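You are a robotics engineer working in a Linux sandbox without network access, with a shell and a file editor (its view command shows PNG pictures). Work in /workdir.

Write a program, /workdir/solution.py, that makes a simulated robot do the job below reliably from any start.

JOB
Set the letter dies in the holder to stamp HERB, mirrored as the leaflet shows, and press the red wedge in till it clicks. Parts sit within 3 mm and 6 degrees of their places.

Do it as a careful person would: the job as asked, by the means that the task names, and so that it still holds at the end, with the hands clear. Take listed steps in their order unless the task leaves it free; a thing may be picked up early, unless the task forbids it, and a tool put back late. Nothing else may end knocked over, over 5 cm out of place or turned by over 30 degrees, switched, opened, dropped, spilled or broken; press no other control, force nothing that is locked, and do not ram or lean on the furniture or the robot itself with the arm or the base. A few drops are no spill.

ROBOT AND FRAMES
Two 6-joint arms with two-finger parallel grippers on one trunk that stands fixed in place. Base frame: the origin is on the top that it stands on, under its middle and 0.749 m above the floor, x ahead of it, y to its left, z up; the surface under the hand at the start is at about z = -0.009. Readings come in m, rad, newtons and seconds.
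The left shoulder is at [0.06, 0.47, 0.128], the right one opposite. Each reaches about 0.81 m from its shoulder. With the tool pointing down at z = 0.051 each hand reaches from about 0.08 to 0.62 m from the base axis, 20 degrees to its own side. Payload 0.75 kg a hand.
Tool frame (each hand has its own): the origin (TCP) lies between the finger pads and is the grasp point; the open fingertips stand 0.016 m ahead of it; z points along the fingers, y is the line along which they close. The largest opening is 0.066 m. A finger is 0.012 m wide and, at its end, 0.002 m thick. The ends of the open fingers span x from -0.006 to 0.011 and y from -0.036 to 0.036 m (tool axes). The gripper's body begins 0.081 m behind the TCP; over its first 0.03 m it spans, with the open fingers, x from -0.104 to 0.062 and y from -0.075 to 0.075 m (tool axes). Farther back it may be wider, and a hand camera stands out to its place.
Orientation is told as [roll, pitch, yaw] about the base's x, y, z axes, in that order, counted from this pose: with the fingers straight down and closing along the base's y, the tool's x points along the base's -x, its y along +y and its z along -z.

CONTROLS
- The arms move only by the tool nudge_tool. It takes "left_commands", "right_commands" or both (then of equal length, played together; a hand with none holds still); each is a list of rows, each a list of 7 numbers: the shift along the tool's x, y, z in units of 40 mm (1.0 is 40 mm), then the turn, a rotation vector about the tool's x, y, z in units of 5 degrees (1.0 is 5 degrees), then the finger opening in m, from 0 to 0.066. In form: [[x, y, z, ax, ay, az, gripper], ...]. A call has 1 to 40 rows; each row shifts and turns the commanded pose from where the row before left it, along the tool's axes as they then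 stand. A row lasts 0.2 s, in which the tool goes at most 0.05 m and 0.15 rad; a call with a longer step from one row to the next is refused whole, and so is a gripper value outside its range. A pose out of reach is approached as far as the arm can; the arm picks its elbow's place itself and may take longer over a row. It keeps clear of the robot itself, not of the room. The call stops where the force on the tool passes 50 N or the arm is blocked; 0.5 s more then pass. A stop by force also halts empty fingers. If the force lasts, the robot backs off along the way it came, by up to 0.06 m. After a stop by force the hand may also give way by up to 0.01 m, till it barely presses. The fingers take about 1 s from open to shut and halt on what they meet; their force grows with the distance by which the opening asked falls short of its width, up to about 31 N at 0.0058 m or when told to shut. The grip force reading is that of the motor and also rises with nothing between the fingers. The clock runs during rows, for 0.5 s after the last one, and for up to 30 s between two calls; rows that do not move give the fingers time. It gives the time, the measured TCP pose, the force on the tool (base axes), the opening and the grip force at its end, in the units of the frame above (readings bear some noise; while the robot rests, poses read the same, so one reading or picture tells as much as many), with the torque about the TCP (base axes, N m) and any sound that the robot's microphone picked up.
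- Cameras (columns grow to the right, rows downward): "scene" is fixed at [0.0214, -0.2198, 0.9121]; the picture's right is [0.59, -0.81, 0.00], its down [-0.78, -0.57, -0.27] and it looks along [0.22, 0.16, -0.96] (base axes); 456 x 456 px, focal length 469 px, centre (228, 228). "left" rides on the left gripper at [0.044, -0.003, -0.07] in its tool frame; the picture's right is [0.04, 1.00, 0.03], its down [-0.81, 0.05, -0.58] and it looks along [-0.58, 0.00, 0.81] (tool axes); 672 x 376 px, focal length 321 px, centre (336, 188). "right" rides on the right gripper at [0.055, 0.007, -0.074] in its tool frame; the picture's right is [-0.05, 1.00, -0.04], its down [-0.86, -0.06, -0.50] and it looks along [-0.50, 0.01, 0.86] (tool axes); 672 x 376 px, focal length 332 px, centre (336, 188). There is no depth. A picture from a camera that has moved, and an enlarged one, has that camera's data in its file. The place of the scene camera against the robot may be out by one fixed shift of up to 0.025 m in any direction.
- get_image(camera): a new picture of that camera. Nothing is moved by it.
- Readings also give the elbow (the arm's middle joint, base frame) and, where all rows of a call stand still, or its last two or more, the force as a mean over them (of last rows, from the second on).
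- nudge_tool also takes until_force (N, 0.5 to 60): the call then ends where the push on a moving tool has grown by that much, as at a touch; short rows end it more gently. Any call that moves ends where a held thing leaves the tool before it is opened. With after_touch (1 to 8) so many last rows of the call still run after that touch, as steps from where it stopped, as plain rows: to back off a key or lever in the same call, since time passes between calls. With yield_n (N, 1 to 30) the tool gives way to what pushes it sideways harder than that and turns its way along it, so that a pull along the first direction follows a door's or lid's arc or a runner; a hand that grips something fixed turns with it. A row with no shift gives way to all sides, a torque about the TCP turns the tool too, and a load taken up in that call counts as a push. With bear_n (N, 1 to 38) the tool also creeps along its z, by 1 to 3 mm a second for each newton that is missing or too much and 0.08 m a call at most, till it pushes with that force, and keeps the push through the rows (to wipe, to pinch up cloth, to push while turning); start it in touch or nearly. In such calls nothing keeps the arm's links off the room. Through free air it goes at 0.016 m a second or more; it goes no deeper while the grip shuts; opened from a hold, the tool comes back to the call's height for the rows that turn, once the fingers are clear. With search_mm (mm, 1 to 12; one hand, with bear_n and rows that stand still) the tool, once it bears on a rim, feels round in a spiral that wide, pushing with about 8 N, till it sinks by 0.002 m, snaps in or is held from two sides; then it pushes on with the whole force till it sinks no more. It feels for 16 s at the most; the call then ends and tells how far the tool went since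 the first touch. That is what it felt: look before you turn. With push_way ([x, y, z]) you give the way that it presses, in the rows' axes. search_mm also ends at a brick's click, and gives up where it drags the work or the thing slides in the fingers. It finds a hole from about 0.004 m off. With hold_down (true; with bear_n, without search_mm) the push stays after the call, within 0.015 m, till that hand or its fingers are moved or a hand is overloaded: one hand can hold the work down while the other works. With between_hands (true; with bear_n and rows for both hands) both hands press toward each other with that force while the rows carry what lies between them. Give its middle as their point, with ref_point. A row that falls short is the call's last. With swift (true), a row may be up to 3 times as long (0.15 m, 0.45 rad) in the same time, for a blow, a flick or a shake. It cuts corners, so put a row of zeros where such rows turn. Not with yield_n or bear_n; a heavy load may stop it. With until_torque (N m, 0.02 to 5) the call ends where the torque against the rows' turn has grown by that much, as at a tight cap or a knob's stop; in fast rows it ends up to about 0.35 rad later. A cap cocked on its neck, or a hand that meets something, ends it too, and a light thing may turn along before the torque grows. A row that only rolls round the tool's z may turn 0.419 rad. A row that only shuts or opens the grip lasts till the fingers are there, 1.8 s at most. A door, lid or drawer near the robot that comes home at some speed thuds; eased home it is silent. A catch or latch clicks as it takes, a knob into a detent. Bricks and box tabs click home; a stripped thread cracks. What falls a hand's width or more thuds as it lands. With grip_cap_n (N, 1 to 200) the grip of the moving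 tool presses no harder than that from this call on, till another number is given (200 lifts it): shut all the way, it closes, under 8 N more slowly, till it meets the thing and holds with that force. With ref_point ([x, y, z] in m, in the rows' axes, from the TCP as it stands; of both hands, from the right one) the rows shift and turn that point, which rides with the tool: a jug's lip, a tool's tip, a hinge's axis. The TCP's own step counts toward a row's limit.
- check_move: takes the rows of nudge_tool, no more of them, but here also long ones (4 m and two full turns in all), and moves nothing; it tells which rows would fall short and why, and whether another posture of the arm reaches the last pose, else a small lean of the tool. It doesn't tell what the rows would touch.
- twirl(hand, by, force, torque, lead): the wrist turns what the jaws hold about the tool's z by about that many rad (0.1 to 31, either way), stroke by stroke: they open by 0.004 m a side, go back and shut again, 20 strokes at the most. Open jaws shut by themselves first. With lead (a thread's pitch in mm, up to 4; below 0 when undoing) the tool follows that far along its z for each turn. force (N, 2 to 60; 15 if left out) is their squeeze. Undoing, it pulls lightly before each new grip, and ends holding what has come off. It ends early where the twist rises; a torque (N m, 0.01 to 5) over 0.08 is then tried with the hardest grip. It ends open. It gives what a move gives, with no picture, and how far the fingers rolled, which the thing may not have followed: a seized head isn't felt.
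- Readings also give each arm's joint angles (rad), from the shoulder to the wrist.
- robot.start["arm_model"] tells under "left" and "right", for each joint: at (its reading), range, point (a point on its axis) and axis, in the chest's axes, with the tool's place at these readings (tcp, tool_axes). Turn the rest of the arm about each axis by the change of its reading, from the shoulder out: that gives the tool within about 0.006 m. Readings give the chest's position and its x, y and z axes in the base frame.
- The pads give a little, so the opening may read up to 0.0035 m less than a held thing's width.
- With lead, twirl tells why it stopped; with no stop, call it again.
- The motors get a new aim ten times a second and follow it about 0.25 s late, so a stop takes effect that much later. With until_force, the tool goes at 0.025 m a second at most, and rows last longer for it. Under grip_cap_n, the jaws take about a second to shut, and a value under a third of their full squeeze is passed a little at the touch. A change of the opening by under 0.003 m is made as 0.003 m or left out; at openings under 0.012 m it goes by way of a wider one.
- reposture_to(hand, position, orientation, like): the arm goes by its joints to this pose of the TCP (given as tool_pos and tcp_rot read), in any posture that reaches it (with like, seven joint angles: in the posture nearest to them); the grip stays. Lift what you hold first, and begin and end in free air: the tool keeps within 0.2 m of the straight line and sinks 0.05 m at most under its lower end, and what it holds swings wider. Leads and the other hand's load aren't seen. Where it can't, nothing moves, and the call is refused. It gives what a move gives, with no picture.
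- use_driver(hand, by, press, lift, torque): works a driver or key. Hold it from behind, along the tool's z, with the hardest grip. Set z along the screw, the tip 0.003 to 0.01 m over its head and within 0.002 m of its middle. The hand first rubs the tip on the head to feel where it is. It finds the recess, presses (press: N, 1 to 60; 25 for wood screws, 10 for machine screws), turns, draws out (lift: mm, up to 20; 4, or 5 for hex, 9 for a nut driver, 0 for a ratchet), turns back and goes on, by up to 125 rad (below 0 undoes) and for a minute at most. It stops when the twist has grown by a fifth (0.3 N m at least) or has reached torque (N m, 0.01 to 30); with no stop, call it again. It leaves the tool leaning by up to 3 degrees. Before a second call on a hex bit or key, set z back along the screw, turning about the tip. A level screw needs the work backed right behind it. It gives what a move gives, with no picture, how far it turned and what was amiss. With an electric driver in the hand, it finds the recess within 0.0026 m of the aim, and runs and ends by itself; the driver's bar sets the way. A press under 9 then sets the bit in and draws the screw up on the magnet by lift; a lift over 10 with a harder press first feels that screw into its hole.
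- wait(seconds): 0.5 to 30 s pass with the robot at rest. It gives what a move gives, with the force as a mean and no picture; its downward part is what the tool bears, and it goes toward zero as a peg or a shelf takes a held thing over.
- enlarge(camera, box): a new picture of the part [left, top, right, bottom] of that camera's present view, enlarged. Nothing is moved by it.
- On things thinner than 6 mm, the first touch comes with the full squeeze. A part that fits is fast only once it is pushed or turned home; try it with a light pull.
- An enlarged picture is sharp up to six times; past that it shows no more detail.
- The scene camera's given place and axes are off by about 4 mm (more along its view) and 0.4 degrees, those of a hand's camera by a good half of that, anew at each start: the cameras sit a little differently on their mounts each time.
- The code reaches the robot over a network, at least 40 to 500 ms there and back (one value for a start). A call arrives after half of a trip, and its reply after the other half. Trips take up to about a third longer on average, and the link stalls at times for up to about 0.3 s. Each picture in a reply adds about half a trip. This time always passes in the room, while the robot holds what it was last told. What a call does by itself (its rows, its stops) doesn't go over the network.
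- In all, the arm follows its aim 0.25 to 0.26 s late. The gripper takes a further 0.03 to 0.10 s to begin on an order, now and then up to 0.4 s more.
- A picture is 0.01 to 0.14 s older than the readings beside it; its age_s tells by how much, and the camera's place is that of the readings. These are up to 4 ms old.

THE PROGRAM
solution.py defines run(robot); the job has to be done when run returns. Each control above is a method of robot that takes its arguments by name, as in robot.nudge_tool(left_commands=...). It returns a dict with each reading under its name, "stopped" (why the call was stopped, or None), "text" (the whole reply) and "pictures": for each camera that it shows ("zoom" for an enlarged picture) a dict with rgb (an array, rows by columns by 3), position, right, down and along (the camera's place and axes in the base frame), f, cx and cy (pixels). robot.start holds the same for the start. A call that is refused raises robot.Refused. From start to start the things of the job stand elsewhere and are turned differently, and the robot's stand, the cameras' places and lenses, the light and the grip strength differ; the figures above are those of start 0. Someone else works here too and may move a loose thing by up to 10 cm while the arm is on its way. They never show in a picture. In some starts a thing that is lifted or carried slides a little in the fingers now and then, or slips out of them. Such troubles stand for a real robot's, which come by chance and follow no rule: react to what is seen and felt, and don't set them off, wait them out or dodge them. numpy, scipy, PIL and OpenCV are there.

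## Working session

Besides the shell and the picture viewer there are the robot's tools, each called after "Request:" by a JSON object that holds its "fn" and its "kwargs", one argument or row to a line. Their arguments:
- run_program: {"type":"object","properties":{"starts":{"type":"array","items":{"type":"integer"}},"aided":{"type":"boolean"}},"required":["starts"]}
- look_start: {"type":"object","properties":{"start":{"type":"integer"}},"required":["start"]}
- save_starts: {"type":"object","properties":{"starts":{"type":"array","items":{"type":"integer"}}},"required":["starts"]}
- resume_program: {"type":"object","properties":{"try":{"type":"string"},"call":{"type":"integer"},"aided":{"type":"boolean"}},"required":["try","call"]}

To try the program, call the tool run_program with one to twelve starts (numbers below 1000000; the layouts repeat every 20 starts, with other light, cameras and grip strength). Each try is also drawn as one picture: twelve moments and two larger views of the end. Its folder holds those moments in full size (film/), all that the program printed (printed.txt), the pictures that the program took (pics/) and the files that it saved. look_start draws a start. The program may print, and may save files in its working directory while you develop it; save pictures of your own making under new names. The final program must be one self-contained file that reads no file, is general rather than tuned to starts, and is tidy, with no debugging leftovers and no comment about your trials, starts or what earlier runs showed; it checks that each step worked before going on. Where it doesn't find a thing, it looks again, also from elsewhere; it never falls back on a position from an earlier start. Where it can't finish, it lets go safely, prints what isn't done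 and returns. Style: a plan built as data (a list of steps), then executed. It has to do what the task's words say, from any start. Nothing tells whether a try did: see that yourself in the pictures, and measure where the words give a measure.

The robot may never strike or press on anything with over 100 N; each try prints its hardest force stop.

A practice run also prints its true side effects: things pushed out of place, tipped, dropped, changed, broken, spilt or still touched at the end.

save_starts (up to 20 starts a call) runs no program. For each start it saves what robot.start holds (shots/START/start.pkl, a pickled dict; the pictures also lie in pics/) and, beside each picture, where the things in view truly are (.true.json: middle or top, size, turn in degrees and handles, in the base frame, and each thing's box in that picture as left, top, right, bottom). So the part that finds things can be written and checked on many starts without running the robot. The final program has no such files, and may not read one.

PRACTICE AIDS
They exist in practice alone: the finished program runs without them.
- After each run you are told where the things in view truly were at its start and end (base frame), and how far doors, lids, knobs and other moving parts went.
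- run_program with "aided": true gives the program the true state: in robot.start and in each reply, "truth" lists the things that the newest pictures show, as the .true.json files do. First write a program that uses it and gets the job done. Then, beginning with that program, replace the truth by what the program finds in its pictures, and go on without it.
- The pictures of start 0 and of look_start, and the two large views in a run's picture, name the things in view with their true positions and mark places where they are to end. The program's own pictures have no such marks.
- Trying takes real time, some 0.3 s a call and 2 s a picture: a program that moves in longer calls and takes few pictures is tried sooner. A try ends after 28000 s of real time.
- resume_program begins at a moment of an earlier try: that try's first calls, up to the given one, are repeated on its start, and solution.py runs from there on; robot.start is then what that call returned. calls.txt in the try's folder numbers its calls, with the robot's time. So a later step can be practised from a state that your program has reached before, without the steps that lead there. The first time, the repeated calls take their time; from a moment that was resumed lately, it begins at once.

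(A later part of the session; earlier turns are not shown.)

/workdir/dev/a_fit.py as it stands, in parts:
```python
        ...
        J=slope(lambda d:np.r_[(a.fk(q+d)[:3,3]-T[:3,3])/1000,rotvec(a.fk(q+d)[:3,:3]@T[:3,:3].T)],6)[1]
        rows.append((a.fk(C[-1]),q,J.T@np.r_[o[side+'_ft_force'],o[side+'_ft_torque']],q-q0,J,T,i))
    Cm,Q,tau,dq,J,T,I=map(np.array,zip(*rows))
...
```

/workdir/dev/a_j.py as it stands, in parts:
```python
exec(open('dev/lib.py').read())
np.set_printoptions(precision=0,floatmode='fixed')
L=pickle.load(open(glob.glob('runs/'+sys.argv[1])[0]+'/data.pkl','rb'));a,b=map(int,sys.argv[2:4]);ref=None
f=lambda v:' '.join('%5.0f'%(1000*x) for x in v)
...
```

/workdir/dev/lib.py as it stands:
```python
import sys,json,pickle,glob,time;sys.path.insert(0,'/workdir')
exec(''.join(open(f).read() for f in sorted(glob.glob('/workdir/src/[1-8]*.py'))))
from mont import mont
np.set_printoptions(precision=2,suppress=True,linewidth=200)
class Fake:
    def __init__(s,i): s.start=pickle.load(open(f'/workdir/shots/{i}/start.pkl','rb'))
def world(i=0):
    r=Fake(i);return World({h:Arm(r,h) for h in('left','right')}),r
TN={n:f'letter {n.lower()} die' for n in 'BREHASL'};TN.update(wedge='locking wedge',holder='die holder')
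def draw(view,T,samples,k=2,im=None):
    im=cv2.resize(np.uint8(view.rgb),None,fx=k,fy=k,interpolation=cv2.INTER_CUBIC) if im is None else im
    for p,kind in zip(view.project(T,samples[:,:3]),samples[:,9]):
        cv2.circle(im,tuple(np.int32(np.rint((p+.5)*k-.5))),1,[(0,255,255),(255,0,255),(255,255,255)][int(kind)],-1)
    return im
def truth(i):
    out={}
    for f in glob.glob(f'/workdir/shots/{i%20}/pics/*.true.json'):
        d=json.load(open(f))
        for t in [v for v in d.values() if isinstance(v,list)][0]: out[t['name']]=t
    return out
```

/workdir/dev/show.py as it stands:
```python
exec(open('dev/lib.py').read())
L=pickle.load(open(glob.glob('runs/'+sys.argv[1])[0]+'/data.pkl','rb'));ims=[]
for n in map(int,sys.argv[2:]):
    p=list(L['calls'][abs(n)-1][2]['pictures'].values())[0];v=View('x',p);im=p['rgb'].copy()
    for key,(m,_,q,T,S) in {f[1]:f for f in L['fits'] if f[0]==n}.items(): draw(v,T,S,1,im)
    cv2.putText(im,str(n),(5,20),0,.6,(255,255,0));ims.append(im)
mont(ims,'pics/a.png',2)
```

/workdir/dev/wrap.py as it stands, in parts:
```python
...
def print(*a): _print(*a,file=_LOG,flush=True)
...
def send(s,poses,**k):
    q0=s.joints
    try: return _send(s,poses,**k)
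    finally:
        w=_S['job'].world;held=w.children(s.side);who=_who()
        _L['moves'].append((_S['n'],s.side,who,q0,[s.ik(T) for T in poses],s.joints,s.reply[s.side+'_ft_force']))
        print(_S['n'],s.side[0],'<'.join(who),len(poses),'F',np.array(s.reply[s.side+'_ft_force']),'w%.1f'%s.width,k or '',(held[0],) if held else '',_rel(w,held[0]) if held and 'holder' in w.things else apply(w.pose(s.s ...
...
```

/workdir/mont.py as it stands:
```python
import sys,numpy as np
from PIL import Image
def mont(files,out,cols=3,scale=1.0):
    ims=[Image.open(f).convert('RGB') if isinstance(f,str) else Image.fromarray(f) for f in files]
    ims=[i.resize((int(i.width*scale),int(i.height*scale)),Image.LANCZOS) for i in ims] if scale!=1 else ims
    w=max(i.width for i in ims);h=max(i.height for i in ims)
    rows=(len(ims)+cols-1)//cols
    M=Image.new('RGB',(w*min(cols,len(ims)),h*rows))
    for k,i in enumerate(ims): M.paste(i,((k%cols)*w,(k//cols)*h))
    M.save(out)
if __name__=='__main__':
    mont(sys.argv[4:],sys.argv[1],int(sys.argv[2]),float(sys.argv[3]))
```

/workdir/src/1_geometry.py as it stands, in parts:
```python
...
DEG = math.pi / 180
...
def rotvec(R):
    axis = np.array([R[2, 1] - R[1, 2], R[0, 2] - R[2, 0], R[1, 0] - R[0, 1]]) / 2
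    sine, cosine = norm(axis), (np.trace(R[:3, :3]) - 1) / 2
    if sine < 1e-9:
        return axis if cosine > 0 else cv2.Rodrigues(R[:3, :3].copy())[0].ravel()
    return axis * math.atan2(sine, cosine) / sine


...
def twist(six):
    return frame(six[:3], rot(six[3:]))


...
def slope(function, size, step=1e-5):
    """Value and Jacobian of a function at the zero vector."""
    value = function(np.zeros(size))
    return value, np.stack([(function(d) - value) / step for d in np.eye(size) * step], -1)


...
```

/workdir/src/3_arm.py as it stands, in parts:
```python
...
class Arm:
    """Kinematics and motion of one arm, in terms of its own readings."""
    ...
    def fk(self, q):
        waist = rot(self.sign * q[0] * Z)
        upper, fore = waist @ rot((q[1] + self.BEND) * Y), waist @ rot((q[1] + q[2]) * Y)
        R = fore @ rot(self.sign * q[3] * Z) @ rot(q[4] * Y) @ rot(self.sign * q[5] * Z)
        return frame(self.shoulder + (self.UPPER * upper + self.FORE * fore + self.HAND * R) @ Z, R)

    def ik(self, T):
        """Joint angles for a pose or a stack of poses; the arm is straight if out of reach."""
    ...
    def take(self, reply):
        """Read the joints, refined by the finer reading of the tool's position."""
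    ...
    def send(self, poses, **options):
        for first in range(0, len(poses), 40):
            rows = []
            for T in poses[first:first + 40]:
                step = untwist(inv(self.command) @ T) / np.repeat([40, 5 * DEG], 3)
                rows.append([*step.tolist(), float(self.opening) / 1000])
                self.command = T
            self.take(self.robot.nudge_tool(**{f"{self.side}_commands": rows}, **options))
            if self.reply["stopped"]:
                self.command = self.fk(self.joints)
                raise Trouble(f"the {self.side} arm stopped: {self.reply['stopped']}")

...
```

View /workdir/start0/pics/000_scene.png

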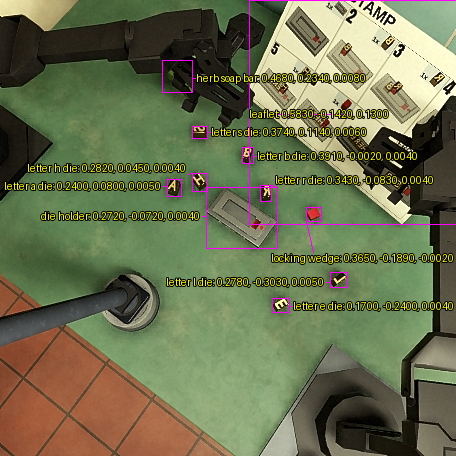

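```bash
cd /workdir && cat > dev/a_tau.py <<'EOF'
exec(open('dev/lib.py').read())
np.set_printoptions(precision=1,floatmode='fixed')
import matplotlib;matplotlib.use('Agg');import matplotlib.pyplot as plt
EOF
python -c "import matplotlib" ; cat > dev/a_tau.py <<'EOF'
exec(open('dev/lib.py').read())
np.set_printoptions(precision=1,floatmode='fixed')
f=lambda v,k=1000,w=5,p=0:' '.join('%*.*f'%(w,p,k*x) for x in v)
d=sys.argv[1];side=sys.argv[2];lo,hi=map(int,sys.argv[3:5])
L=pickle.load(open('runs/'+d+'/data.pkl','rb'))
class R: start=L['start']
a=Arm(R,side);c=a.command
for n,(k,kw,o) in enumerate(L['calls'],1):
    if k!='nudge_tool' or side+'_commands' not in kw: continue
    q0=a.joints
    for r in kw[side+'_commands']: c=c@twist(np.array(r[:6])*np.repeat([40,5*DEG],3))
    a.take(o);q=a.joints;T=a.fk(q)
    J=slope(lambda d:np.r_[a.fk(q+d)[:3,3]/1000,rotvec(a.fk(q+d)@inv(T))],6)[1]
    tau=J.T@np.r_[o[side+'_ft_force'],o[side+'_ft_torque']]
    if lo<=n<=hi: print(n,'dq',f(q-q0),'| c-q',f(a.ik(c)-q),'| tau',f(-tau,1,5,2))
EOF
python dev/a_tau.py 012_start5 right 60 165
```

```text
62 dq   754   643  -140   301  -542 -1501 | c-q     6    -8    -0     7    -4    -7 | tau  0.36  1.02  1.06  0.01  0.23 -0.05
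65 dq    21    45    37    14   -82    -7 | c-q     8    -4    -5     1    -2    -6 | tau  0.78  1.46  1.67  0.11  0.43 -0.02
67 dq    18    37    14     8   -58   -11 | c-q     6    -4    -6     4     2    -5 | tau  0.19  1.61  1.62 -0.16  0.32 -0.04
68 dq    -0     1     0     4     5    -3 | c-q     6    -5    -6     1    -3    -2 | tau  0.27  1.23 -0.40  0.12 -0.52  0.04
69 dq     0   -45   -26   -16    72    21 | c-q     1   -30   -22    -1     3    10 | tau  0.17 -2.77 -2.01  0.36 -0.04  0.05
71 dq   461   320  -623  -255    29   721 | c-q     2   -10   -19    -4     4     7 | tau  0.01  0.56 -0.20  0.03 -0.44  0.05
73 dq    -0    10    -1     5   -15     3 | c-q     2   -14   -16    -1    -5    10 | tau -0.43 -0.23 -1.68  0.04 -1.26  0.15
74 dq     1    14    26    -0   -51     5 | c-q     0   -11    -5     2    -7     4 | tau -0.12  0.83  0.97 -0.06  0.35 -0.00
75 dq    -0     4     0    -0     2     0 | c-q     2   -11   -14    -3    -4     6 | tau  0.28  0.23 -0.39  0.04 -0.45 -0.02
77 dq     0     0     2     0    -9     0 | c-q     1   -24    -1     5   -12    -4 | tau  0.38  0.79  1.61  0.09  0.84  0.03
78 dq    -0    -0     1    11    -2   -10 | c-q     2   -23   -12    -3    -8     4 | tau  0.25 -1.11 -1.63  0.12 -0.84 -0.00
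79 dq    -0     0    -0    -2    -0     7 | c-q     2   -24   -11    -6    -7     5 | tau  0.37 -0.80 -0.28  0.13 -0.02  0.07
80 dq    -0    -0    -0    -0    -1     0 | c-q     1   -24   -11    -7    -6    -1 | tau -0.41 -0.16  0.53 -0.15  0.34 -0.02
81 dq     0    -0     0    -7    -6    -3 | c-q     1   -23   -11    -2     1     1 | tau  0.16  0.58  2.01 -0.10  1.20 -0.13
82 dq     0     0     0     0     4     6 | c-q     1   -24   -11     2     1     1 | tau -0.09 -1.05 -0.02  0.12  0.39  0.11
83 dq    -0    -0     0    -0     5    -1 | c-q     1   -23   -11     3    -3    -6 | tau  0.21 -0.47 -0.21 -0.10  0.09 -0.14
84 dq    -0     0    -0     2     2    -5 | c-q     2   -24   -11     4    -8    -3 | tau  0.18 -0.57 -0.83  0.08 -0.45 -0.02
85 dq     0     0     0     7   -11     0 | c-q     1   -24   -11    -2     0     3 | tau -0.41  0.41  1.77 -0.14  1.06  0.01
86 dq     0    12     1    -7     0     0 | c-q     1   -12   -12     0    -0     3 | tau  0.56  0.57  0.16  0.15 -0.14  0.01
87 dq    -0     0    -0     5     6    -7 | c-q     2   -24   -10    10     1    -3 | tau  0.38  0.33  1.34  0.11  0.81 -0.05
88 dq   -29    32   -52    77    69   -39 | c-q    -1   -12   -24     9     3    -8 | tau -0.10 -1.58 -3.92  0.19 -2.34  0.01
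89 dq    -1     1    -2     5     2    -9 | c-q     3   -25    -8    11    -6    -6 | tau  0.20 -1.18 -0.98  0.21 -0.33  0.02
90 dq   -28    53   -89    68   107   -31 | c-q    -0   -15   -19     4    -3     0 | tau -0.66 -2.44 -4.37  0.19 -2.50 -0.02
91 dq    -1     1    -1     4    -0    -7 | c-q     2   -25   -10    10    -4    -1 | tau  0.32 -1.31 -1.01  0.32 -0.27  0.08
92 dq     0    11     0     3    -7     0 | c-q     1   -14   -11     6    -5    -3 | tau -0.18 -0.30 -1.39  0.14 -1.07  0.02
93 dq     0    -0     0    18   -18    -3 | c-q     1   -24   -10     3    -1    -7 | tau -0.29  0.33  0.92 -0.18  0.54 -0.03
95 dq     0     0     0     0     0     0 | c-q     1   -24   -10     1    -1    -0 | tau  0.60 -0.57 -0.77  0.20 -0.37 -0.08
96 dq    -0     0    -0     0    -1     0 | c-q     1   -24   -10     1     0    -0 | tau  0.48  0.01  0.20  0.19  0.09  0.04
97 dq   -14   -65    -7    -6    78     3 | c-q    -6   -40   -21    -0     1     3 | tau -0.49 -2.49 -1.19 -0.06  0.09  0.02
99 dq   -73  -354   577  -239   -28  1040 | c-q    -3    -9    -3    -2     1     0 | tau  0.20  1.64  1.57  0.03  0.27 -0.04
102 dq    -4    44    33     2   -70    -9 | c-q    -7    -6    -4     2     4    -3 | tau -0.22  1.56  1.52 -0.06  0.32 -0.06
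104 dq     0    37    15    -0   -43     6 | c-q    -1   -11    -0    -2    -3    -1 | tau  0.05  1.46  1.48  0.04  0.32  0.04
105 dq    -0     0    -0     2    -0    -4 | c-q    -1   -11    -0    -4    -2     3 | tau -0.22  1.51  1.01  0.01  0.03 -0.02
106 dq     0   -41   -31     0    75    -5 | c-q    -1   -37   -18    -1    -1     5 | tau -0.22 -2.80 -1.85 -0.14  0.02 -0.06
108 dq   185   332  -659  -135   201  2330 | c-q     3   -19     1    -3    -3     4 | tau  0.20  0.70  0.41  0.15  0.03  0.04
110 dq     5     0    17    -1   -26     7 | c-q     6   -29    -5    -7     0     2 | tau  0.49  0.69  2.63  0.40  1.88  0.08
111 dq     0    14    28    -4   -43     3 | c-q    -0   -15     1    -3    -5     2 | tau -0.04  1.52  1.54  0.14  0.55  0.08
112 dq     0     2     0     5     5    -1 | c-q    -0   -14   -10    -5    -7    -2 | tau -0.17 -0.46 -1.68 -0.13 -1.26  0.01
113 dq    -0     1     0    -0    -4    -0 | c-q     0   -28    -9    -9    -6     3 | tau -0.82 -1.80 -2.14 -0.46 -0.97 -0.04
115 dq     2     3     0   -14   -12    10 | c-q     8   -12    -9    -4     1     3 | tau  0.74  0.71  0.18  0.27 -0.24  0.05
116 dq    -0     0     2     9     4    -3 | c-q     1   -26   -11    -4     2    -3 | tau -0.67 -0.46  0.93 -0.15  1.04 -0.07
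117 dq     0    13     2     0    -2     0 | c-q     1   -15   -11    -4    -2     3 | tau  0.32 -0.29 -1.89  0.04 -1.41  0.01
118 dq    -2    -0    -0     7     2    -7 | c-q     3   -44    -9     0     3     0 | tau  0.74 -1.35  1.33  0.36  1.77 -0.05
119 dq   -24    30   -52    58    55   -42 | c-q    -2   -10   -31     2    13    -0 | tau -0.06 -1.79 -3.85 -0.13 -2.47 -0.03
120 dq    -1    -0    -0     5    -3    -2 | c-q     2   -44    -9     3     2    -2 | tau -0.47 -0.33  3.16 -0.05  2.88 -0.05
121 dq   -26    63  -111    65   113   -42 | c-q    -4   -16   -18     2     2    -3 | tau  0.00 -2.42 -4.29 -0.03 -2.74 -0.05
122 dq    -1     0    -2     3    -1     0 | c-q     2   -44    -7     1     3    -4 | tau  0.06  0.21  3.89  0.13  3.45  0.02
123 dq     0     9     2     2    -6    -5 | c-q     1   -12   -11    -4     0     1 | tau -0.33 -0.44 -1.44 -0.04 -1.14  0.04
124 dq    -1    -0     0     9   -10     0 | c-q     3   -27    -9    -2    -5     5 | tau -0.05  0.10  1.68  0.10  1.46  0.01
126 dq    -0     0     3    -0    -5     0 | c-q     1   -27   -12    -4     6     0 | tau -0.32  0.24  2.14 -0.05  1.80 -0.00
127 dq    -0     0    -0    -0     5    -0 | c-q     1   -27   -12    -4     1     0 | tau -0.18 -0.31  0.45 -0.05  0.50  0.00
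128 dq     0   -29   -75    -6   106     5 | c-q     1   -42   -21    -1     4    -0 | tau -0.04 -2.96 -1.85 -0.09 -0.21  0.02
130 dq   194  -606  1009    -7  -380 -2733 | c-q     4    -3    -5    -4    -1     4 | tau  0.43  1.41  1.51  0.10  0.24 -0.11
133 dq    -0    58    30     9   -82    -7 | c-q     1    -8    -1    -2     1    -1 | tau  0.30  1.43  1.43  0.18  0.23  0.00
135 dq     0    29    21     0   -52     0 | c-q     1    -5    -0    -4    -4     5 | tau  0.33  1.31  1.38  0.21  0.22  0.03
136 dq    -0     0     0    -0    -2     0 | c-q     1   -20    -9    -5    -5     6 | tau -0.34 -0.52 -1.11 -0.10 -0.41  0.02
137 dq     0    -0     0     0    -9     0 | c-q     1   -20    -9    -5     4     6 | tau -0.16  0.08  0.67 -0.05  0.26  0.01
138 dq     0   -51   -30    -2    75     0 | c-q     1   -31   -20    -3     1     6 | tau  0.12 -2.51 -1.98  0.03 -0.07  0.03
140 dq  -159   416  -753  -134   232  -337 | c-q     3   -17    -6    -9    -3     7 | tau -0.03 -0.36 -1.27 -0.15 -0.90 -0.04
142 dq     5     9    -0    -7   -24     7 | c-q     7   -17   -12    -5     0     7 | tau  0.11 -0.08 -0.38  0.01 -0.35  0.06
143 dq     0    13    33     0   -46    12 | c-q     1   -15    -7    -8     2     4 | tau -0.10  1.30  1.03  0.01  0.24 -0.01
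145 dq     3    10   -18    -2     9     4 | c-q     9   -12   -25   -10    -1     7 | tau  0.74 -2.05 -4.65 -0.03 -2.86  0.07
146 dq    -0    -0    -2     2    -3    -4 | c-q     3   -26   -14    -6    -3     3 | tau  0.43 -1.21 -0.53  0.03 -0.02 -0.09
147 dq    -0     4     0    -0    -2     0 | c-q     3   -14   -16    -5    -2     8 | tau  0.57 -0.61 -1.57  0.05 -1.11  0.05
148 dq     0     0     0    -2     0     7 | c-q     2   -26   -16    -0    -0     1 | tau -0.20 -0.87 -0.78 -0.10 -0.36  0.04
149 dq    -0    -0    -0     2    -0    -1 | c-q     3   -26   -16    -0    -0    -6 | tau -0.32 -1.73 -1.95 -0.25 -0.79 -0.07
150 dq     0     0     0     0     0     0 | c-q     2   -26   -16     2     0   -10 | tau  0.71 -1.61 -1.61  0.14 -0.59 -0.02
151 dq     0     0     0     7     3   -11 | c-q     2   -27   -16    -3    -3    -2 | tau  0.19 -1.92 -2.86 -0.07 -1.45 -0.01
152 dq    -1    -0    -0    -0    -1     0 | c-q     3   -26   -16    -7    -4     6 | tau  0.21 -0.57 -0.97  0.02 -0.64  0.03
153 dq     0     0     0     0     0     0 | c-q     2   -26   -16    -8    -5     8 | tau  0.06 -2.65 -3.08 -0.21 -1.36 -0.02
154 dq    -3     8     0    -7   -12     2 | c-q     5   -12   -16    -3     2    10 | tau  0.05  0.40 -0.76  0.08 -0.90  0.13
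155 dq    -0     0     0    16    10    -2 | c-q     3   -26   -16     2    -0    -5 | tau  0.11 -1.62 -1.28 -0.05 -0.37 -0.08
156 dq   -21    37   -65    52    65   -38 | c-q    -2   -13   -26    -1     4    -2 | tau  0.02 -1.65 -4.31 -0.14 -2.83 -0.05
157 dq    -1     0    -3     5     5    -9 | c-q     3   -27   -13    -1    -3     3 | tau  0.14 -2.20 -2.70 -0.02 -1.29 -0.04
158 dq   -28    52  -101    58    98   -33 | c-q    -2   -10   -17     7    -2    -8 | tau -0.20 -0.94 -3.90 -0.03 -3.02 -0.03
159 dq    -1     1    -1     3     0    -5 | c-q     4    -7   -14     8     6    -6 | tau  0.23  2.02 -0.80  0.29 -1.67 -0.05
160 dq    -0     4    -7    -1     3    -4 | c-q     3     2    -9     8    -5    -4 | tau  0.37  3.87 -1.33  0.43 -3.10  0.04
162 dq    -3     3    -5    -3    -0     0 | c-q     5   -30   -10    -2    -3     4 | tau  0.50 -0.39 -0.20  0.25 -0.11  0.06
163 dq     1    -0    -6     2     4     0 | c-q     4   -30    -5    -3    -8     4 | tau  0.16 -1.46 -2.39  0.03 -1.45  0.05
164 dq    -1   -31   -82     0   104     0 | c-q     4   -41   -21    -4     3     1 | tau -0.04 -3.02 -1.75 -0.01 -0.07 -0.03Traceback (most recent call last):
  File "<string>", line 1, in <module>
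    import matplotlib
ModuleNotFoundError: No module named 'matplotlib'
```

```bash
cd /workdir && cat dev/x_noise.py; for r in 009_start5 010_start5 011_start5; do echo $r; tail -25 runs/$r/solution.py | head -3; wc -l runs/$r/log.txt; done; grep -l "def run" runs/01*/solution.py; cat runs/010_start5/log.txt | cut -c1-160 | head -120
```

```text
import pickle
def run(robot):
    a=Arm(robot,'right');log=[]
    l=Arm(robot,'left');l.follow([l.ik(frame([280,470,220],DOWN))])
    q=a.ik(frame([280,-50,120],rot(1.2*Z)@DOWN));a.follow([q]);e=np.eye(6)/1000
    def go(tag,*qs):
        a.send([a.fk(x) for x in qs]);log.append((tag,qs[-1],a.joints,a.reply['time_s']))
    def dither(q,n=14):return [q+(-1)**(i//2)*np.array([10,25,20,6,6,10])/1000*(1-(i//2)/n) for i in range(2*n)]+[q,q]
    go('0',*dither(q))
    for i in range(10): go('A',q)
    for i in range(14): go('B',q+(-1)**i*.1*e[1])
    for i in range(14): go('C',q+4*e[1],q,q)
    for i in range(14): go('D',q+25*e[5],q,q)
    for i in range(14): go('D2',q+25*e[5],q,q,q,q,q,q,q)
    for s in [1]*10+[-1]*10: q=q+s*e[4]*1.5;go('E',q,q)
    for s in [1]*10+[-1]*10: q=q+s*e[4]*1.5;go('F',q+25*e[5],q,q)
    for i in range(10): go('G',*dither(q))
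    for s in [1]*5+[-1]*5: q=q+s*(e[0]+e[1]+e[2])*2;go('H',*dither(q))
    for s in [1]*14+[-1]*16: q=q+s*(e[0]*1.5+e[1]*3-e[2]*2.5);go('I',q+25*e[5],q,q)
    for i in range(10): go('J',*[q]*10)
    pickle.dump(log,open('data.pkl','wb'))
009_start5
def _trace(cls,name,show=lambda r:''):
    o=getattr(cls,name)
    def f(s,*a,**k):
542 runs/009_start5/log.txt
010_start5
        return max(((self.probe(view, thing).quality, thing) for _, thing in guesses[:5]),
                   key=lambda result: result[0])

011_start5
        return max(((self.probe(view, thing).quality, thing) for _, thing in guesses[:5]),
                   key=lambda result: result[0])

runs/010_start5/solution.py
runs/011_start5/solution.py
runs/012_start5/solution.pywc: runs/010_start5/log.txt: No such file or directory
wc: runs/011_start5/log.txt: No such file or directory
cat: runs/010_start5/log.txt: No such file or directory
```

```bash
cd /workdir && python - <<'EOF'
import pickle,numpy as np
f=lambda v,k=1000,w=5,p=1:' '.join('%*.*f'%(w,p,k*x) for x in v)
L=pickle.load(open('runs/011_start5/data.pkl','rb'))
q0=L[0][2]
for tag,c,q,t in L:
    if tag in('A','B','C','D','D2','E','J'): print(tag,'%.1f'%t,'c',f(c-L[0][1],w=4,p=0),' q',f(q-q0))
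EOF
```

```text
A 14.7 c    0    0    0    0    0    0  q   0.0   0.0   0.0   0.0   0.0   0.0
A 15.7 c    0    0    0    0    0    0  q   0.0   0.0   0.0   0.0   0.0   0.0
A 16.6 c    0    0    0    0    0    0  q   0.0   0.0   0.0   0.0   0.0   0.0
A 17.6 c    0    0    0    0    0    0  q   0.0   0.0   0.0   0.0   0.0   0.0
A 18.6 c    0    0    0    0    0    0  q   0.0   0.0   0.0   0.0   0.0   0.0
A 19.6 c    0    0    0    0    0    0  q   0.0   0.0   0.0   0.0   0.0   0.0
A 20.6 c    0    0    0    0    0    0  q   0.0   0.0   0.0   0.0   0.0   0.0
A 21.6 c    0    0    0    0    0    0  q   0.0   0.0   0.0   0.0   0.0   0.0
A 22.6 c    0    0    0    0    0    0  q   0.0   0.0   0.0   0.0   0.0   0.0
A 23.6 c    0    0    0    0    0    0  q   0.0   0.0   0.0   0.0   0.0   0.0
B 24.6 c    0    0    0    0    0    0  q   0.0   0.0   0.0   0.0   0.0   0.0
B 25.7 c    0   -0    0    0    0    0  q   0.1   0.0  -0.1   0.0  -0.1   0.0
B 26.7 c    0    0    0    0    0    0  q   0.1  -0.0   0.1   0.0  -1.9   0.0
B 27.6 c    0   -0    0    0    0    0  q   0.1  -0.0   0.1   0.0  -1.9   0.0
B 28.7 c    0    0    0    0    0    0  q   0.1  -0.0   0.1   0.0  -1.9   0.0
B 29.8 c    0   -0    0    0    0    0  q  -0.0  -0.0   0.0  -0.0  -2.0   0.0
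B 30.8 c    0    0    0    0    0    0  q  -0.0  -0.0   0.0  -0.0  -2.0   0.0
B 31.7 c    0   -0    0    0    0    0  q   0.0  -0.1   0.1   0.0  -1.9   0.0
B 32.7 c    0    0    0    0    0    0  q   0.0  -0.1   0.1   0.0  -1.9   0.0
B 33.7 c    0   -0    0    0    0    0  q   0.0  -0.1   0.1   0.0  -1.9   0.0
B 34.7 c    0    0    0    0    0    0  q   0.0  -0.1   0.1   0.0  -1.9   0.0
B 35.7 c    0   -0    0    0    0    0  q   0.0  -0.2   0.1   0.0  -1.8   0.0
B 36.7 c    0    0    0    0    0    0  q   0.0  -0.2   0.1   0.0  -1.8   0.0
B 37.7 c    0   -0    0    0    0    0  q   0.0  -0.2   0.1   0.0  -1.8   0.0
C 39.1 c    0    0    0    0    0    0  q   0.0   0.1  -0.6   0.0  -1.7   0.0
C 40.5 c    0    0    0    0    0    0  q   0.0   0.1  -0.7   0.0  -1.9   0.0
C 41.9 c    0    0    0    0    0    0  q  -0.2  -0.1  -0.9  -0.1  -3.9   0.0
C 43.3 c    0    0    0    0    0    0  q  -0.2   0.0  -0.8  -0.1  -3.9   0.0
C 44.7 c    0    0    0    0    0    0  q  -0.3  -0.0  -0.8  -0.1  -5.8   0.0
C 46.1 c    0    0    0    0    0    0  q  -0.3  -0.2  -0.2  -0.1  -6.0   0.0
C 47.6 c    0    0    0    0    0    0  q  -0.3  -0.2  -0.2  -0.1  -6.0   0.0
C 49.0 c    0    0    0    0    0    0  q  -0.2  -0.3  -0.1  -0.1  -5.9   0.0
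C 50.4 c    0    0    0    0    0    0  q  -0.2   0.1  -1.0  -0.1  -4.1   0.0
C 51.8 c    0    0    0    0    0    0  q  -0.2  -0.4  -0.1  -0.1  -3.9   0.0
C 53.2 c    0    0    0    0    0    0  q  -0.2  -0.1  -0.9  -0.1  -3.9   0.0
C 54.6 c    0    0    0    0    0    0  q  -0.2  -0.1  -0.9  -0.1  -3.9   0.0
C 56.0 c    0    0    0    0    0    0  q  -0.3  -0.2  -0.2  -0.1  -6.0   0.0
C 57.3 c    0    0    0    0    0    0  q  -0.3  -0.0  -0.8  -0.1  -5.8   0.0
D 58.8 c    0    0    0    0    0    0  q  -0.0  -0.3  -0.2  -0.0  -4.0  -4.0
D 60.1 c    0    0    0    0    0    0  q  -0.2  -0.0  -1.0  -3.1  -2.0   0.0
D 61.6 c    0    0    0    0    0    0  q  -0.1   0.0  -0.9  -0.0  -5.9  -4.0
D 63.0 c    0    0    0    0    0    0  q  -0.3  -0.3  -0.3   1.9  -4.1  -4.0
D 64.3 c    0    0    0    0    0    0  q  -0.3  -0.3  -0.2  -0.1  -2.0  -2.0
D 65.7 c    0    0    0    0    0    0  q  -0.0   0.1  -0.9  -2.0  -7.0   0.0
D 67.2 c    0    0    0    0    0    0  q  -0.2  -0.3  -0.1  -0.1  -3.9   2.0
D 68.6 c    0    0    0    0    0    0  q   0.2   0.1  -0.8   3.1  -5.9  -2.0
D 70.0 c    0    0    0    0    0    0  q   0.2   0.1  -0.8   2.1  -8.9  -4.0
D 71.4 c    0    0    0    0    0    0  q   0.2  -0.1  -0.1   3.1  -6.0   2.0
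D 72.8 c    0    0    0    0    0    0  q  -0.1  -0.1  -0.4   2.0  -7.2  -2.0
D 74.2 c    0    0    0    0    0    0  q   0.2   0.2  -1.0   2.1  -7.1  -2.0
D 75.6 c    0    0    0    0    0    0  q   0.2  -0.1  -0.3   3.1  -7.2   0.0
D 77.1 c    0    0    0    0    0    0  q   0.0  -0.1  -0.1   2.0  -7.0  -5.0
D2 79.6 c    0    0    0    0    0    0  q   0.0   0.1  -0.9  -2.0   0.0   3.0
D2 82.0 c    0    0    0    0    0    0  q  -0.3  -0.1  -0.8   1.9  -5.8  -4.0
D2 84.4 c    0    0    0    0    0    0  q  -0.1  -0.3  -0.2   2.0  -4.0   0.0
D2 86.8 c    0    0    0    0    0    0  q  -0.0   0.2  -0.6  -2.0  -1.8   2.0
D2 89.2 c    0    0    0    0    0    0  q   0.2  -0.2   0.1   2.1  -3.8  -5.0
D2 91.7 c    0    0    0    0    0    0  q   0.2  -0.2   0.1   0.1  -1.9  -2.0
D2 94.1 c    0    0    0    0    0    0  q   0.1   0.1   0.2   3.0  -5.9  -5.0
D2 96.5 c    0    0    0    0    0    0  q   0.0   0.1   0.4   0.0  -3.8   2.0
D2 99.0 c    0    0    0    0    0    0  q   0.1   0.1   0.3   0.0  -3.8  -2.0
D2 101.4 c    0    0    0    0    0    0  q  -0.1   0.0   0.1  -0.1  -5.9   0.0
D2 103.8 c    0    0    0    0    0    0  q  -0.1   0.2  -0.0  -0.0 -11.1   0.0
D2 106.2 c    0    0    0    0    0    0  q   0.1   0.2  -0.1   0.0 -11.1  -2.0
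D2 108.6 c    0    0    0    0    0    0  q  -0.1   0.2  -0.0   2.0 -11.1   2.0
D2 111.0 c    0    0    0    0    0    0  q   0.2  -0.1  -0.1   2.1  -4.0   3.0
E 112.2 c    0    0    0    0    2    0  q   0.1  -0.1  -0.2   2.0  -0.2  -2.0
E 113.4 c    0    0    0    0    3    0  q   0.1  -0.1  -0.2   2.0  -0.2  -2.0
E 114.6 c    0    0    0    0    5    0  q   0.1  -0.1  -0.2   2.0  -0.2  -4.0
E 115.8 c    0    0    0    0    6    0  q   0.1  -0.1  -0.2   2.0  -0.2  -4.0
E 116.9 c    0    0    0    0    8    0  q   0.1  -0.1  -0.2   2.0  -0.2  -4.0
E 118.1 c    0    0    0    0    9    0  q  -0.1  -0.1   0.0   3.0   1.1  -5.0
E 119.3 c    0    0    0    0   11    0  q  -0.1  -0.1   0.0   3.0   1.1  -5.0
E 120.5 c    0    0    0    0   12    0  q  -0.1  -0.1   0.0   3.0   1.1  -4.0
E 121.7 c    0    0    0    0   14    0  q  -0.3  -0.0   0.1   2.9  12.1  -5.0
E 122.9 c    0    0    0    0   15    0  q  -0.3  -0.0   0.1   2.9  12.1  -5.0
E 124.1 c    0    0    0    0   14    0  q  -0.3  -0.0   0.1   2.9  12.1  -5.0
E 125.3 c    0    0    0    0   12    0  q  -0.3  -0.0   0.1   2.9  12.1  -5.0
E 126.5 c    0    0    0    0   11    0  q  -0.1  -0.2  -0.0   2.0   5.1  -4.0
E 127.8 c    0    0    0    0    9    0  q  -0.1  -0.2  -0.0   2.0   5.1  -4.0
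E 129.0 c    0    0    0    0    8    0  q  -0.1  -0.2  -0.0   2.0   5.1  -4.0
E 130.2 c    0    0    0    0    6    0  q  -0.1  -0.2  -0.0   2.0   5.1  -4.0
E 131.4 c    0    0    0    0    5    0  q  -0.1  -0.2  -0.0   2.0   5.1  -4.0
E 132.6 c    0    0    0    0    3    0  q  -0.1   0.1   0.3   2.0  -1.9  -4.0
E 133.8 c    0    0    0    0    2    0  q  -0.1   0.1   0.3   1.9  -1.8  -4.0
E 135.0 c    0    0    0    0    0    0  q  -0.1   0.1   0.3   1.9  -1.8  -4.0
J 344.5 c   -3   -6    5    0    0    0  q   6.8   3.9   4.5   4.9 -13.1   2.0
J 347.3 c   -3   -6    5    0    0    0  q   6.8   3.9   4.5   4.9 -13.1   2.0
J 350.1 c   -3   -6    5    0    0    0  q   6.8   3.9   4.5   4.9 -13.1   2.0
J 352.9 c   -3   -6    5    0    0    0  q   6.7   3.9   4.5   4.9 -13.0   2.0
J 355.7 c   -3   -6    5    0    0    0  q   6.7   3.9   4.5   4.9 -13.0   2.0
J 358.6 c   -3   -6    5    0    0    0  q   6.7   3.9   4.5   4.9 -13.0   2.0
J 361.4 c   -3   -6    5    0    0    0  q   6.7   3.9   4.5   4.9 -13.0   2.0
J 364.2 c   -3   -6    5    0    0    0  q   6.7   3.9   4.5   4.9 -13.0   2.0
J 366.9 c   -3   -6    5    0    0    0  q   6.7   3.9   4.5   4.9 -13.0   2.0
J 369.8 c   -3   -6    5    0    0    0  q   6.7   3.9   4.5   4.9 -13.0   2.0
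```

```bash
cd /workdir && python - <<'EOF'
import pickle,numpy as np
L=pickle.load(open('runs/012_start5/data.pkl','rb'))
for n,(k,kw,o) in enumerate(L['calls'],1):
    if k!='nudge_tool':
        for t in o.get('truth') or []:
            if t['name']=='die holder': print(n,np.array(t['centre'])*1000,t['yaw'],t['tilt'])
print(t, o['text'])
print(L['calls'][158][2].keys()); print(L['calls'][158][2].get('truth'))
EOF
tail -22 runs/012_start5/log.txt | cut -c1-200
```

```text
15 [240.  54.  11.] -67.0 0
16 [240.  54.  11.] -67.0 0
17 [240.  54.  11.] -67.0 0
18 [240.  54.  11.] -67.0 0
20 [240.  54.  11.] -67.0 0
22 [240.  54.  11.] -67.0 0
25 [240.  54.  11.] -67.0 0
27 [240.  54.  11.] -67.0 0
29 [240.  54.  11.] -67.0 0
30 [240.  54.  11.] -67.0 0
32 [240.  54.  11.] -67.0 0
36 [240.  54.  11.] -67.0 0
38 [240.  54.  11.] -67.0 0
41 [240.  54.  11.] -67.0 0
56 [240.  54.  11.] -67.0 0
60 [240.  54.  11.] -67.0 0
63 [240.  54.  11.] -67.0 0
64 [240.  54.  11.] -67.0 0
66 [240.  54.  11.] -67.0 0
70 [240.  54.  11.] -67.0 0
72 [240.  54.  11.] -67.0 0
76 [240.  54.  11.] -67.0 0
94 [240.  54.  11.] -67.0 0
98 [240.  54.  11.] -67.0 0
100 [240.  54.  11.] -67.0 0
101 [240.  54.  11.] -67.0 0
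103 [240.  54.  11.] -67.0 0
107 [240.  54.  11.] -67.0 0
109 [240.  54.  11.] -67.0 0
114 [240.  54.  11.] -67.0 0
125 [240.  54.  11.] -67.0 0
129 [240.  54.  11.] -67.0 0
131 [240.  54.  11.] -67.0 0
132 [240.  54.  11.] -67.0 0
134 [240.  54.  11.] -67.0 0
139 [240.  54.  11.] -67.0 0
141 [240.  54.  11.] -67.0 0
144 [240.  54.  11.] -67.0 0
161 [240.  54.  11.] -67.0 0
165 [240.  54.  11.] -67.0 0
167 [240.  54.  11.] -67.0 0
168 [240.  54.  11.] -67.0 0
170 [240.  54.  11.] -67.0 0
171 [240.  54.  11.] -67.0 0
173 [240.  54.  11.] -67.0 0
179 [240.  54.  11.] -67.0 0
181 [240.  54.  11.] -67.0 0
188 [240.  54.  11.] -67.0 0
189 [240.  54.  11.] -67.0 0
191 [240.  54.  11.] -67.0 0
200 [240.  54.  11.] -67.0 0
202 [240.  54.  11.] -67.0 0
206 [240.  54.  11.] -67.0 0
217 [240.  55.  11.] -67.0 0
221 [240.  55.  11.] -67.0 0
225 [240.  55.  11.] -67.0 0
{'name': 'herb soap bar', 'centre': [0.399, 0.411, 0.015], 'size': [0.093, 0.059, 0.038], 'yaw': -21.0, 'tilt': 0, 'foot_top_z': [-0.003, 0.034]} taken
dict_keys(['stopped', 'text', 'time_s', 'left_tool_pos', 'left_tcp_rot', 'left_ft_force', 'left_ft_torque', 'left_grip_width', 'left_grip_force', 'left_joint angles', 'left_elbow', 'right_tool_pos', 'right_tcp_rot', 'right_ft_force', 'right_ft_torque', 'right_grip_width', 'right_grip_force', 'right_joint angles', 'right_elbow', "right joints allow a turn about the tool's z of", 'chest position', 'chest axes', 'truth', 'pictures'])
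[{'name': 'letter b die', 'centre': [0.226, 0.087, 0.027], 'size': [0.018, 0.029, 0.029], 'yaw': -67.0, 'tilt': 0, 'foot_top_z': [0.012, 0.042]}, {'name': 'letter r die', 'centre': [0.233, 0.07, 0.027], 'size': [0.019, 0.029, 0.029], 'yaw': -67.0, 'tilt': 0, 'foot_top_z': [0.012, 0.042]}, {'name': 'letter e die', 'centre': [0.241, 0.053, 0.027], 'size': [0.017, 0.029, 0.029], 'yaw': -67.0, 'tilt': 0, 'foot_top_z': [0.012, 0.042]}, {'name': 'letter h die', 'centre': [0.25, 0.037, 0.04], 'size': [0.021, 0.029, 0.029], 'yaw': -68.0, 'tilt': 2, 'foot_top_z': [0.024, 0.055]}, {'name': 'locking wedge', 'centre': [0.391, -0.155, 0.004], 'size': [0.015, 0.021, 0.026], 'yaw': 115.0, 'tilt': 90, 'foot_top_z': [-0.003, 0.011]}, {'name': 'die holder', 'centre': [0.24, 0.054, 0.011], 'size': [0.147, 0.076, 0.028], 'yaw': -67.0, 'tilt': 0, 'foot_top_z': [-0.003, 0.025]}, {'name': 'letter a die', 'centre': [0.204, 0.186, 0.011], 'size': [0.021, 0.029, 0.029], 'yaw': -91.0, 'tilt': 0, 'foot_top_z': [-0.003, 0.025]}, {'name': 'letter s die', 'centre': [0.276, 0.209, 0.011], 'size': [0.016, 0.029, 0.029], 'yaw': 88.0, 'tilt': 0, 'foot_top_z': [-0.003, 0.026]}, {'name': 'herb soap bar', 'centre': [0.399, 0.411, 0.015], 'size': [0.093, 0.059, 0.038], 'yaw': -21.0, 'tilt': 0, 'foot_top_z': [-0.003, 0.034]}, {'name': 'letter l die', 'centre': [0.32, -0.213, 0.011], 'size': [0.015, 0.029, 0.029], 'yaw': -99.0, 'tilt': 0, 'foot_top_z': [-0.003, 0.026]}, {'name': 'leaflet', 'centre': [0.569, -0.002, 0.12], 'size': [0.391, 0.18, 0.247], 'yaw': -90.0, 'tilt': 0, 'foot_top_z': [-0.003, 0.244]}]
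    self.move(arm, aim(option, 3), 0.7)
    ~~~~~~~~~^^^^^^^^^^^^^^^^^^^^^^^^^^
  File "solution.py", line 1049, in move
    arm.creep(arm.spare(self.world.joints_for(arm, goal), point, leeway), free)
              ~~~~~~~~~^^^^^^^^^^^^^^^^^^^^^^^^^^^^^^^^^^^^^^^^^^^^^^^^^
  File "solution.py", line 550, in spare
    error, J = slope(lambda d: miss(joints + d), 6)
               ~~~~~^^^^^^^^^^^^^^^^^^^^^^^^^^^^^^^
  File "solution.py", line 83, in slope
    value = function(np.zeros(size))
  File "solution.py", line 550, in <lambda>
    error, J = slope(lambda d: miss(joints + d), 6)
                               ~~~~^^^^^^^^^^^^
  File "solution.py", line 545, in miss
    return np.r_[(apply(T, point) - apply(wanted, point)) * (1, 1, 0.15),
                  ~~~~~^^^^^^^^^^
  File "solution.py", line 70, in apply
    return np.asarray(points) @ T[:3, :3].T + T[:3, 3]
           ~~~~~~~~~~~~~~~~~~~^~~~~~~~~~~~~
ValueError: matmul: Input operand 0 does not have enough dimensions (has 0, gufunc core with signature (n?,k),(k,m?)->(n?,m?) requires 1)

cpu 19 scale 1.040 [array([-1.6, -0.0,  0.2,  2.1,  2.2, -1.6]), array([ 0.8, -0.3,  0.4,  0.3, -2.1,  1.1])]
```

```bash
cd /workdir && python dev/show.py 012_start5 200 202 206 217 221 225
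```

```text
(no output)
```

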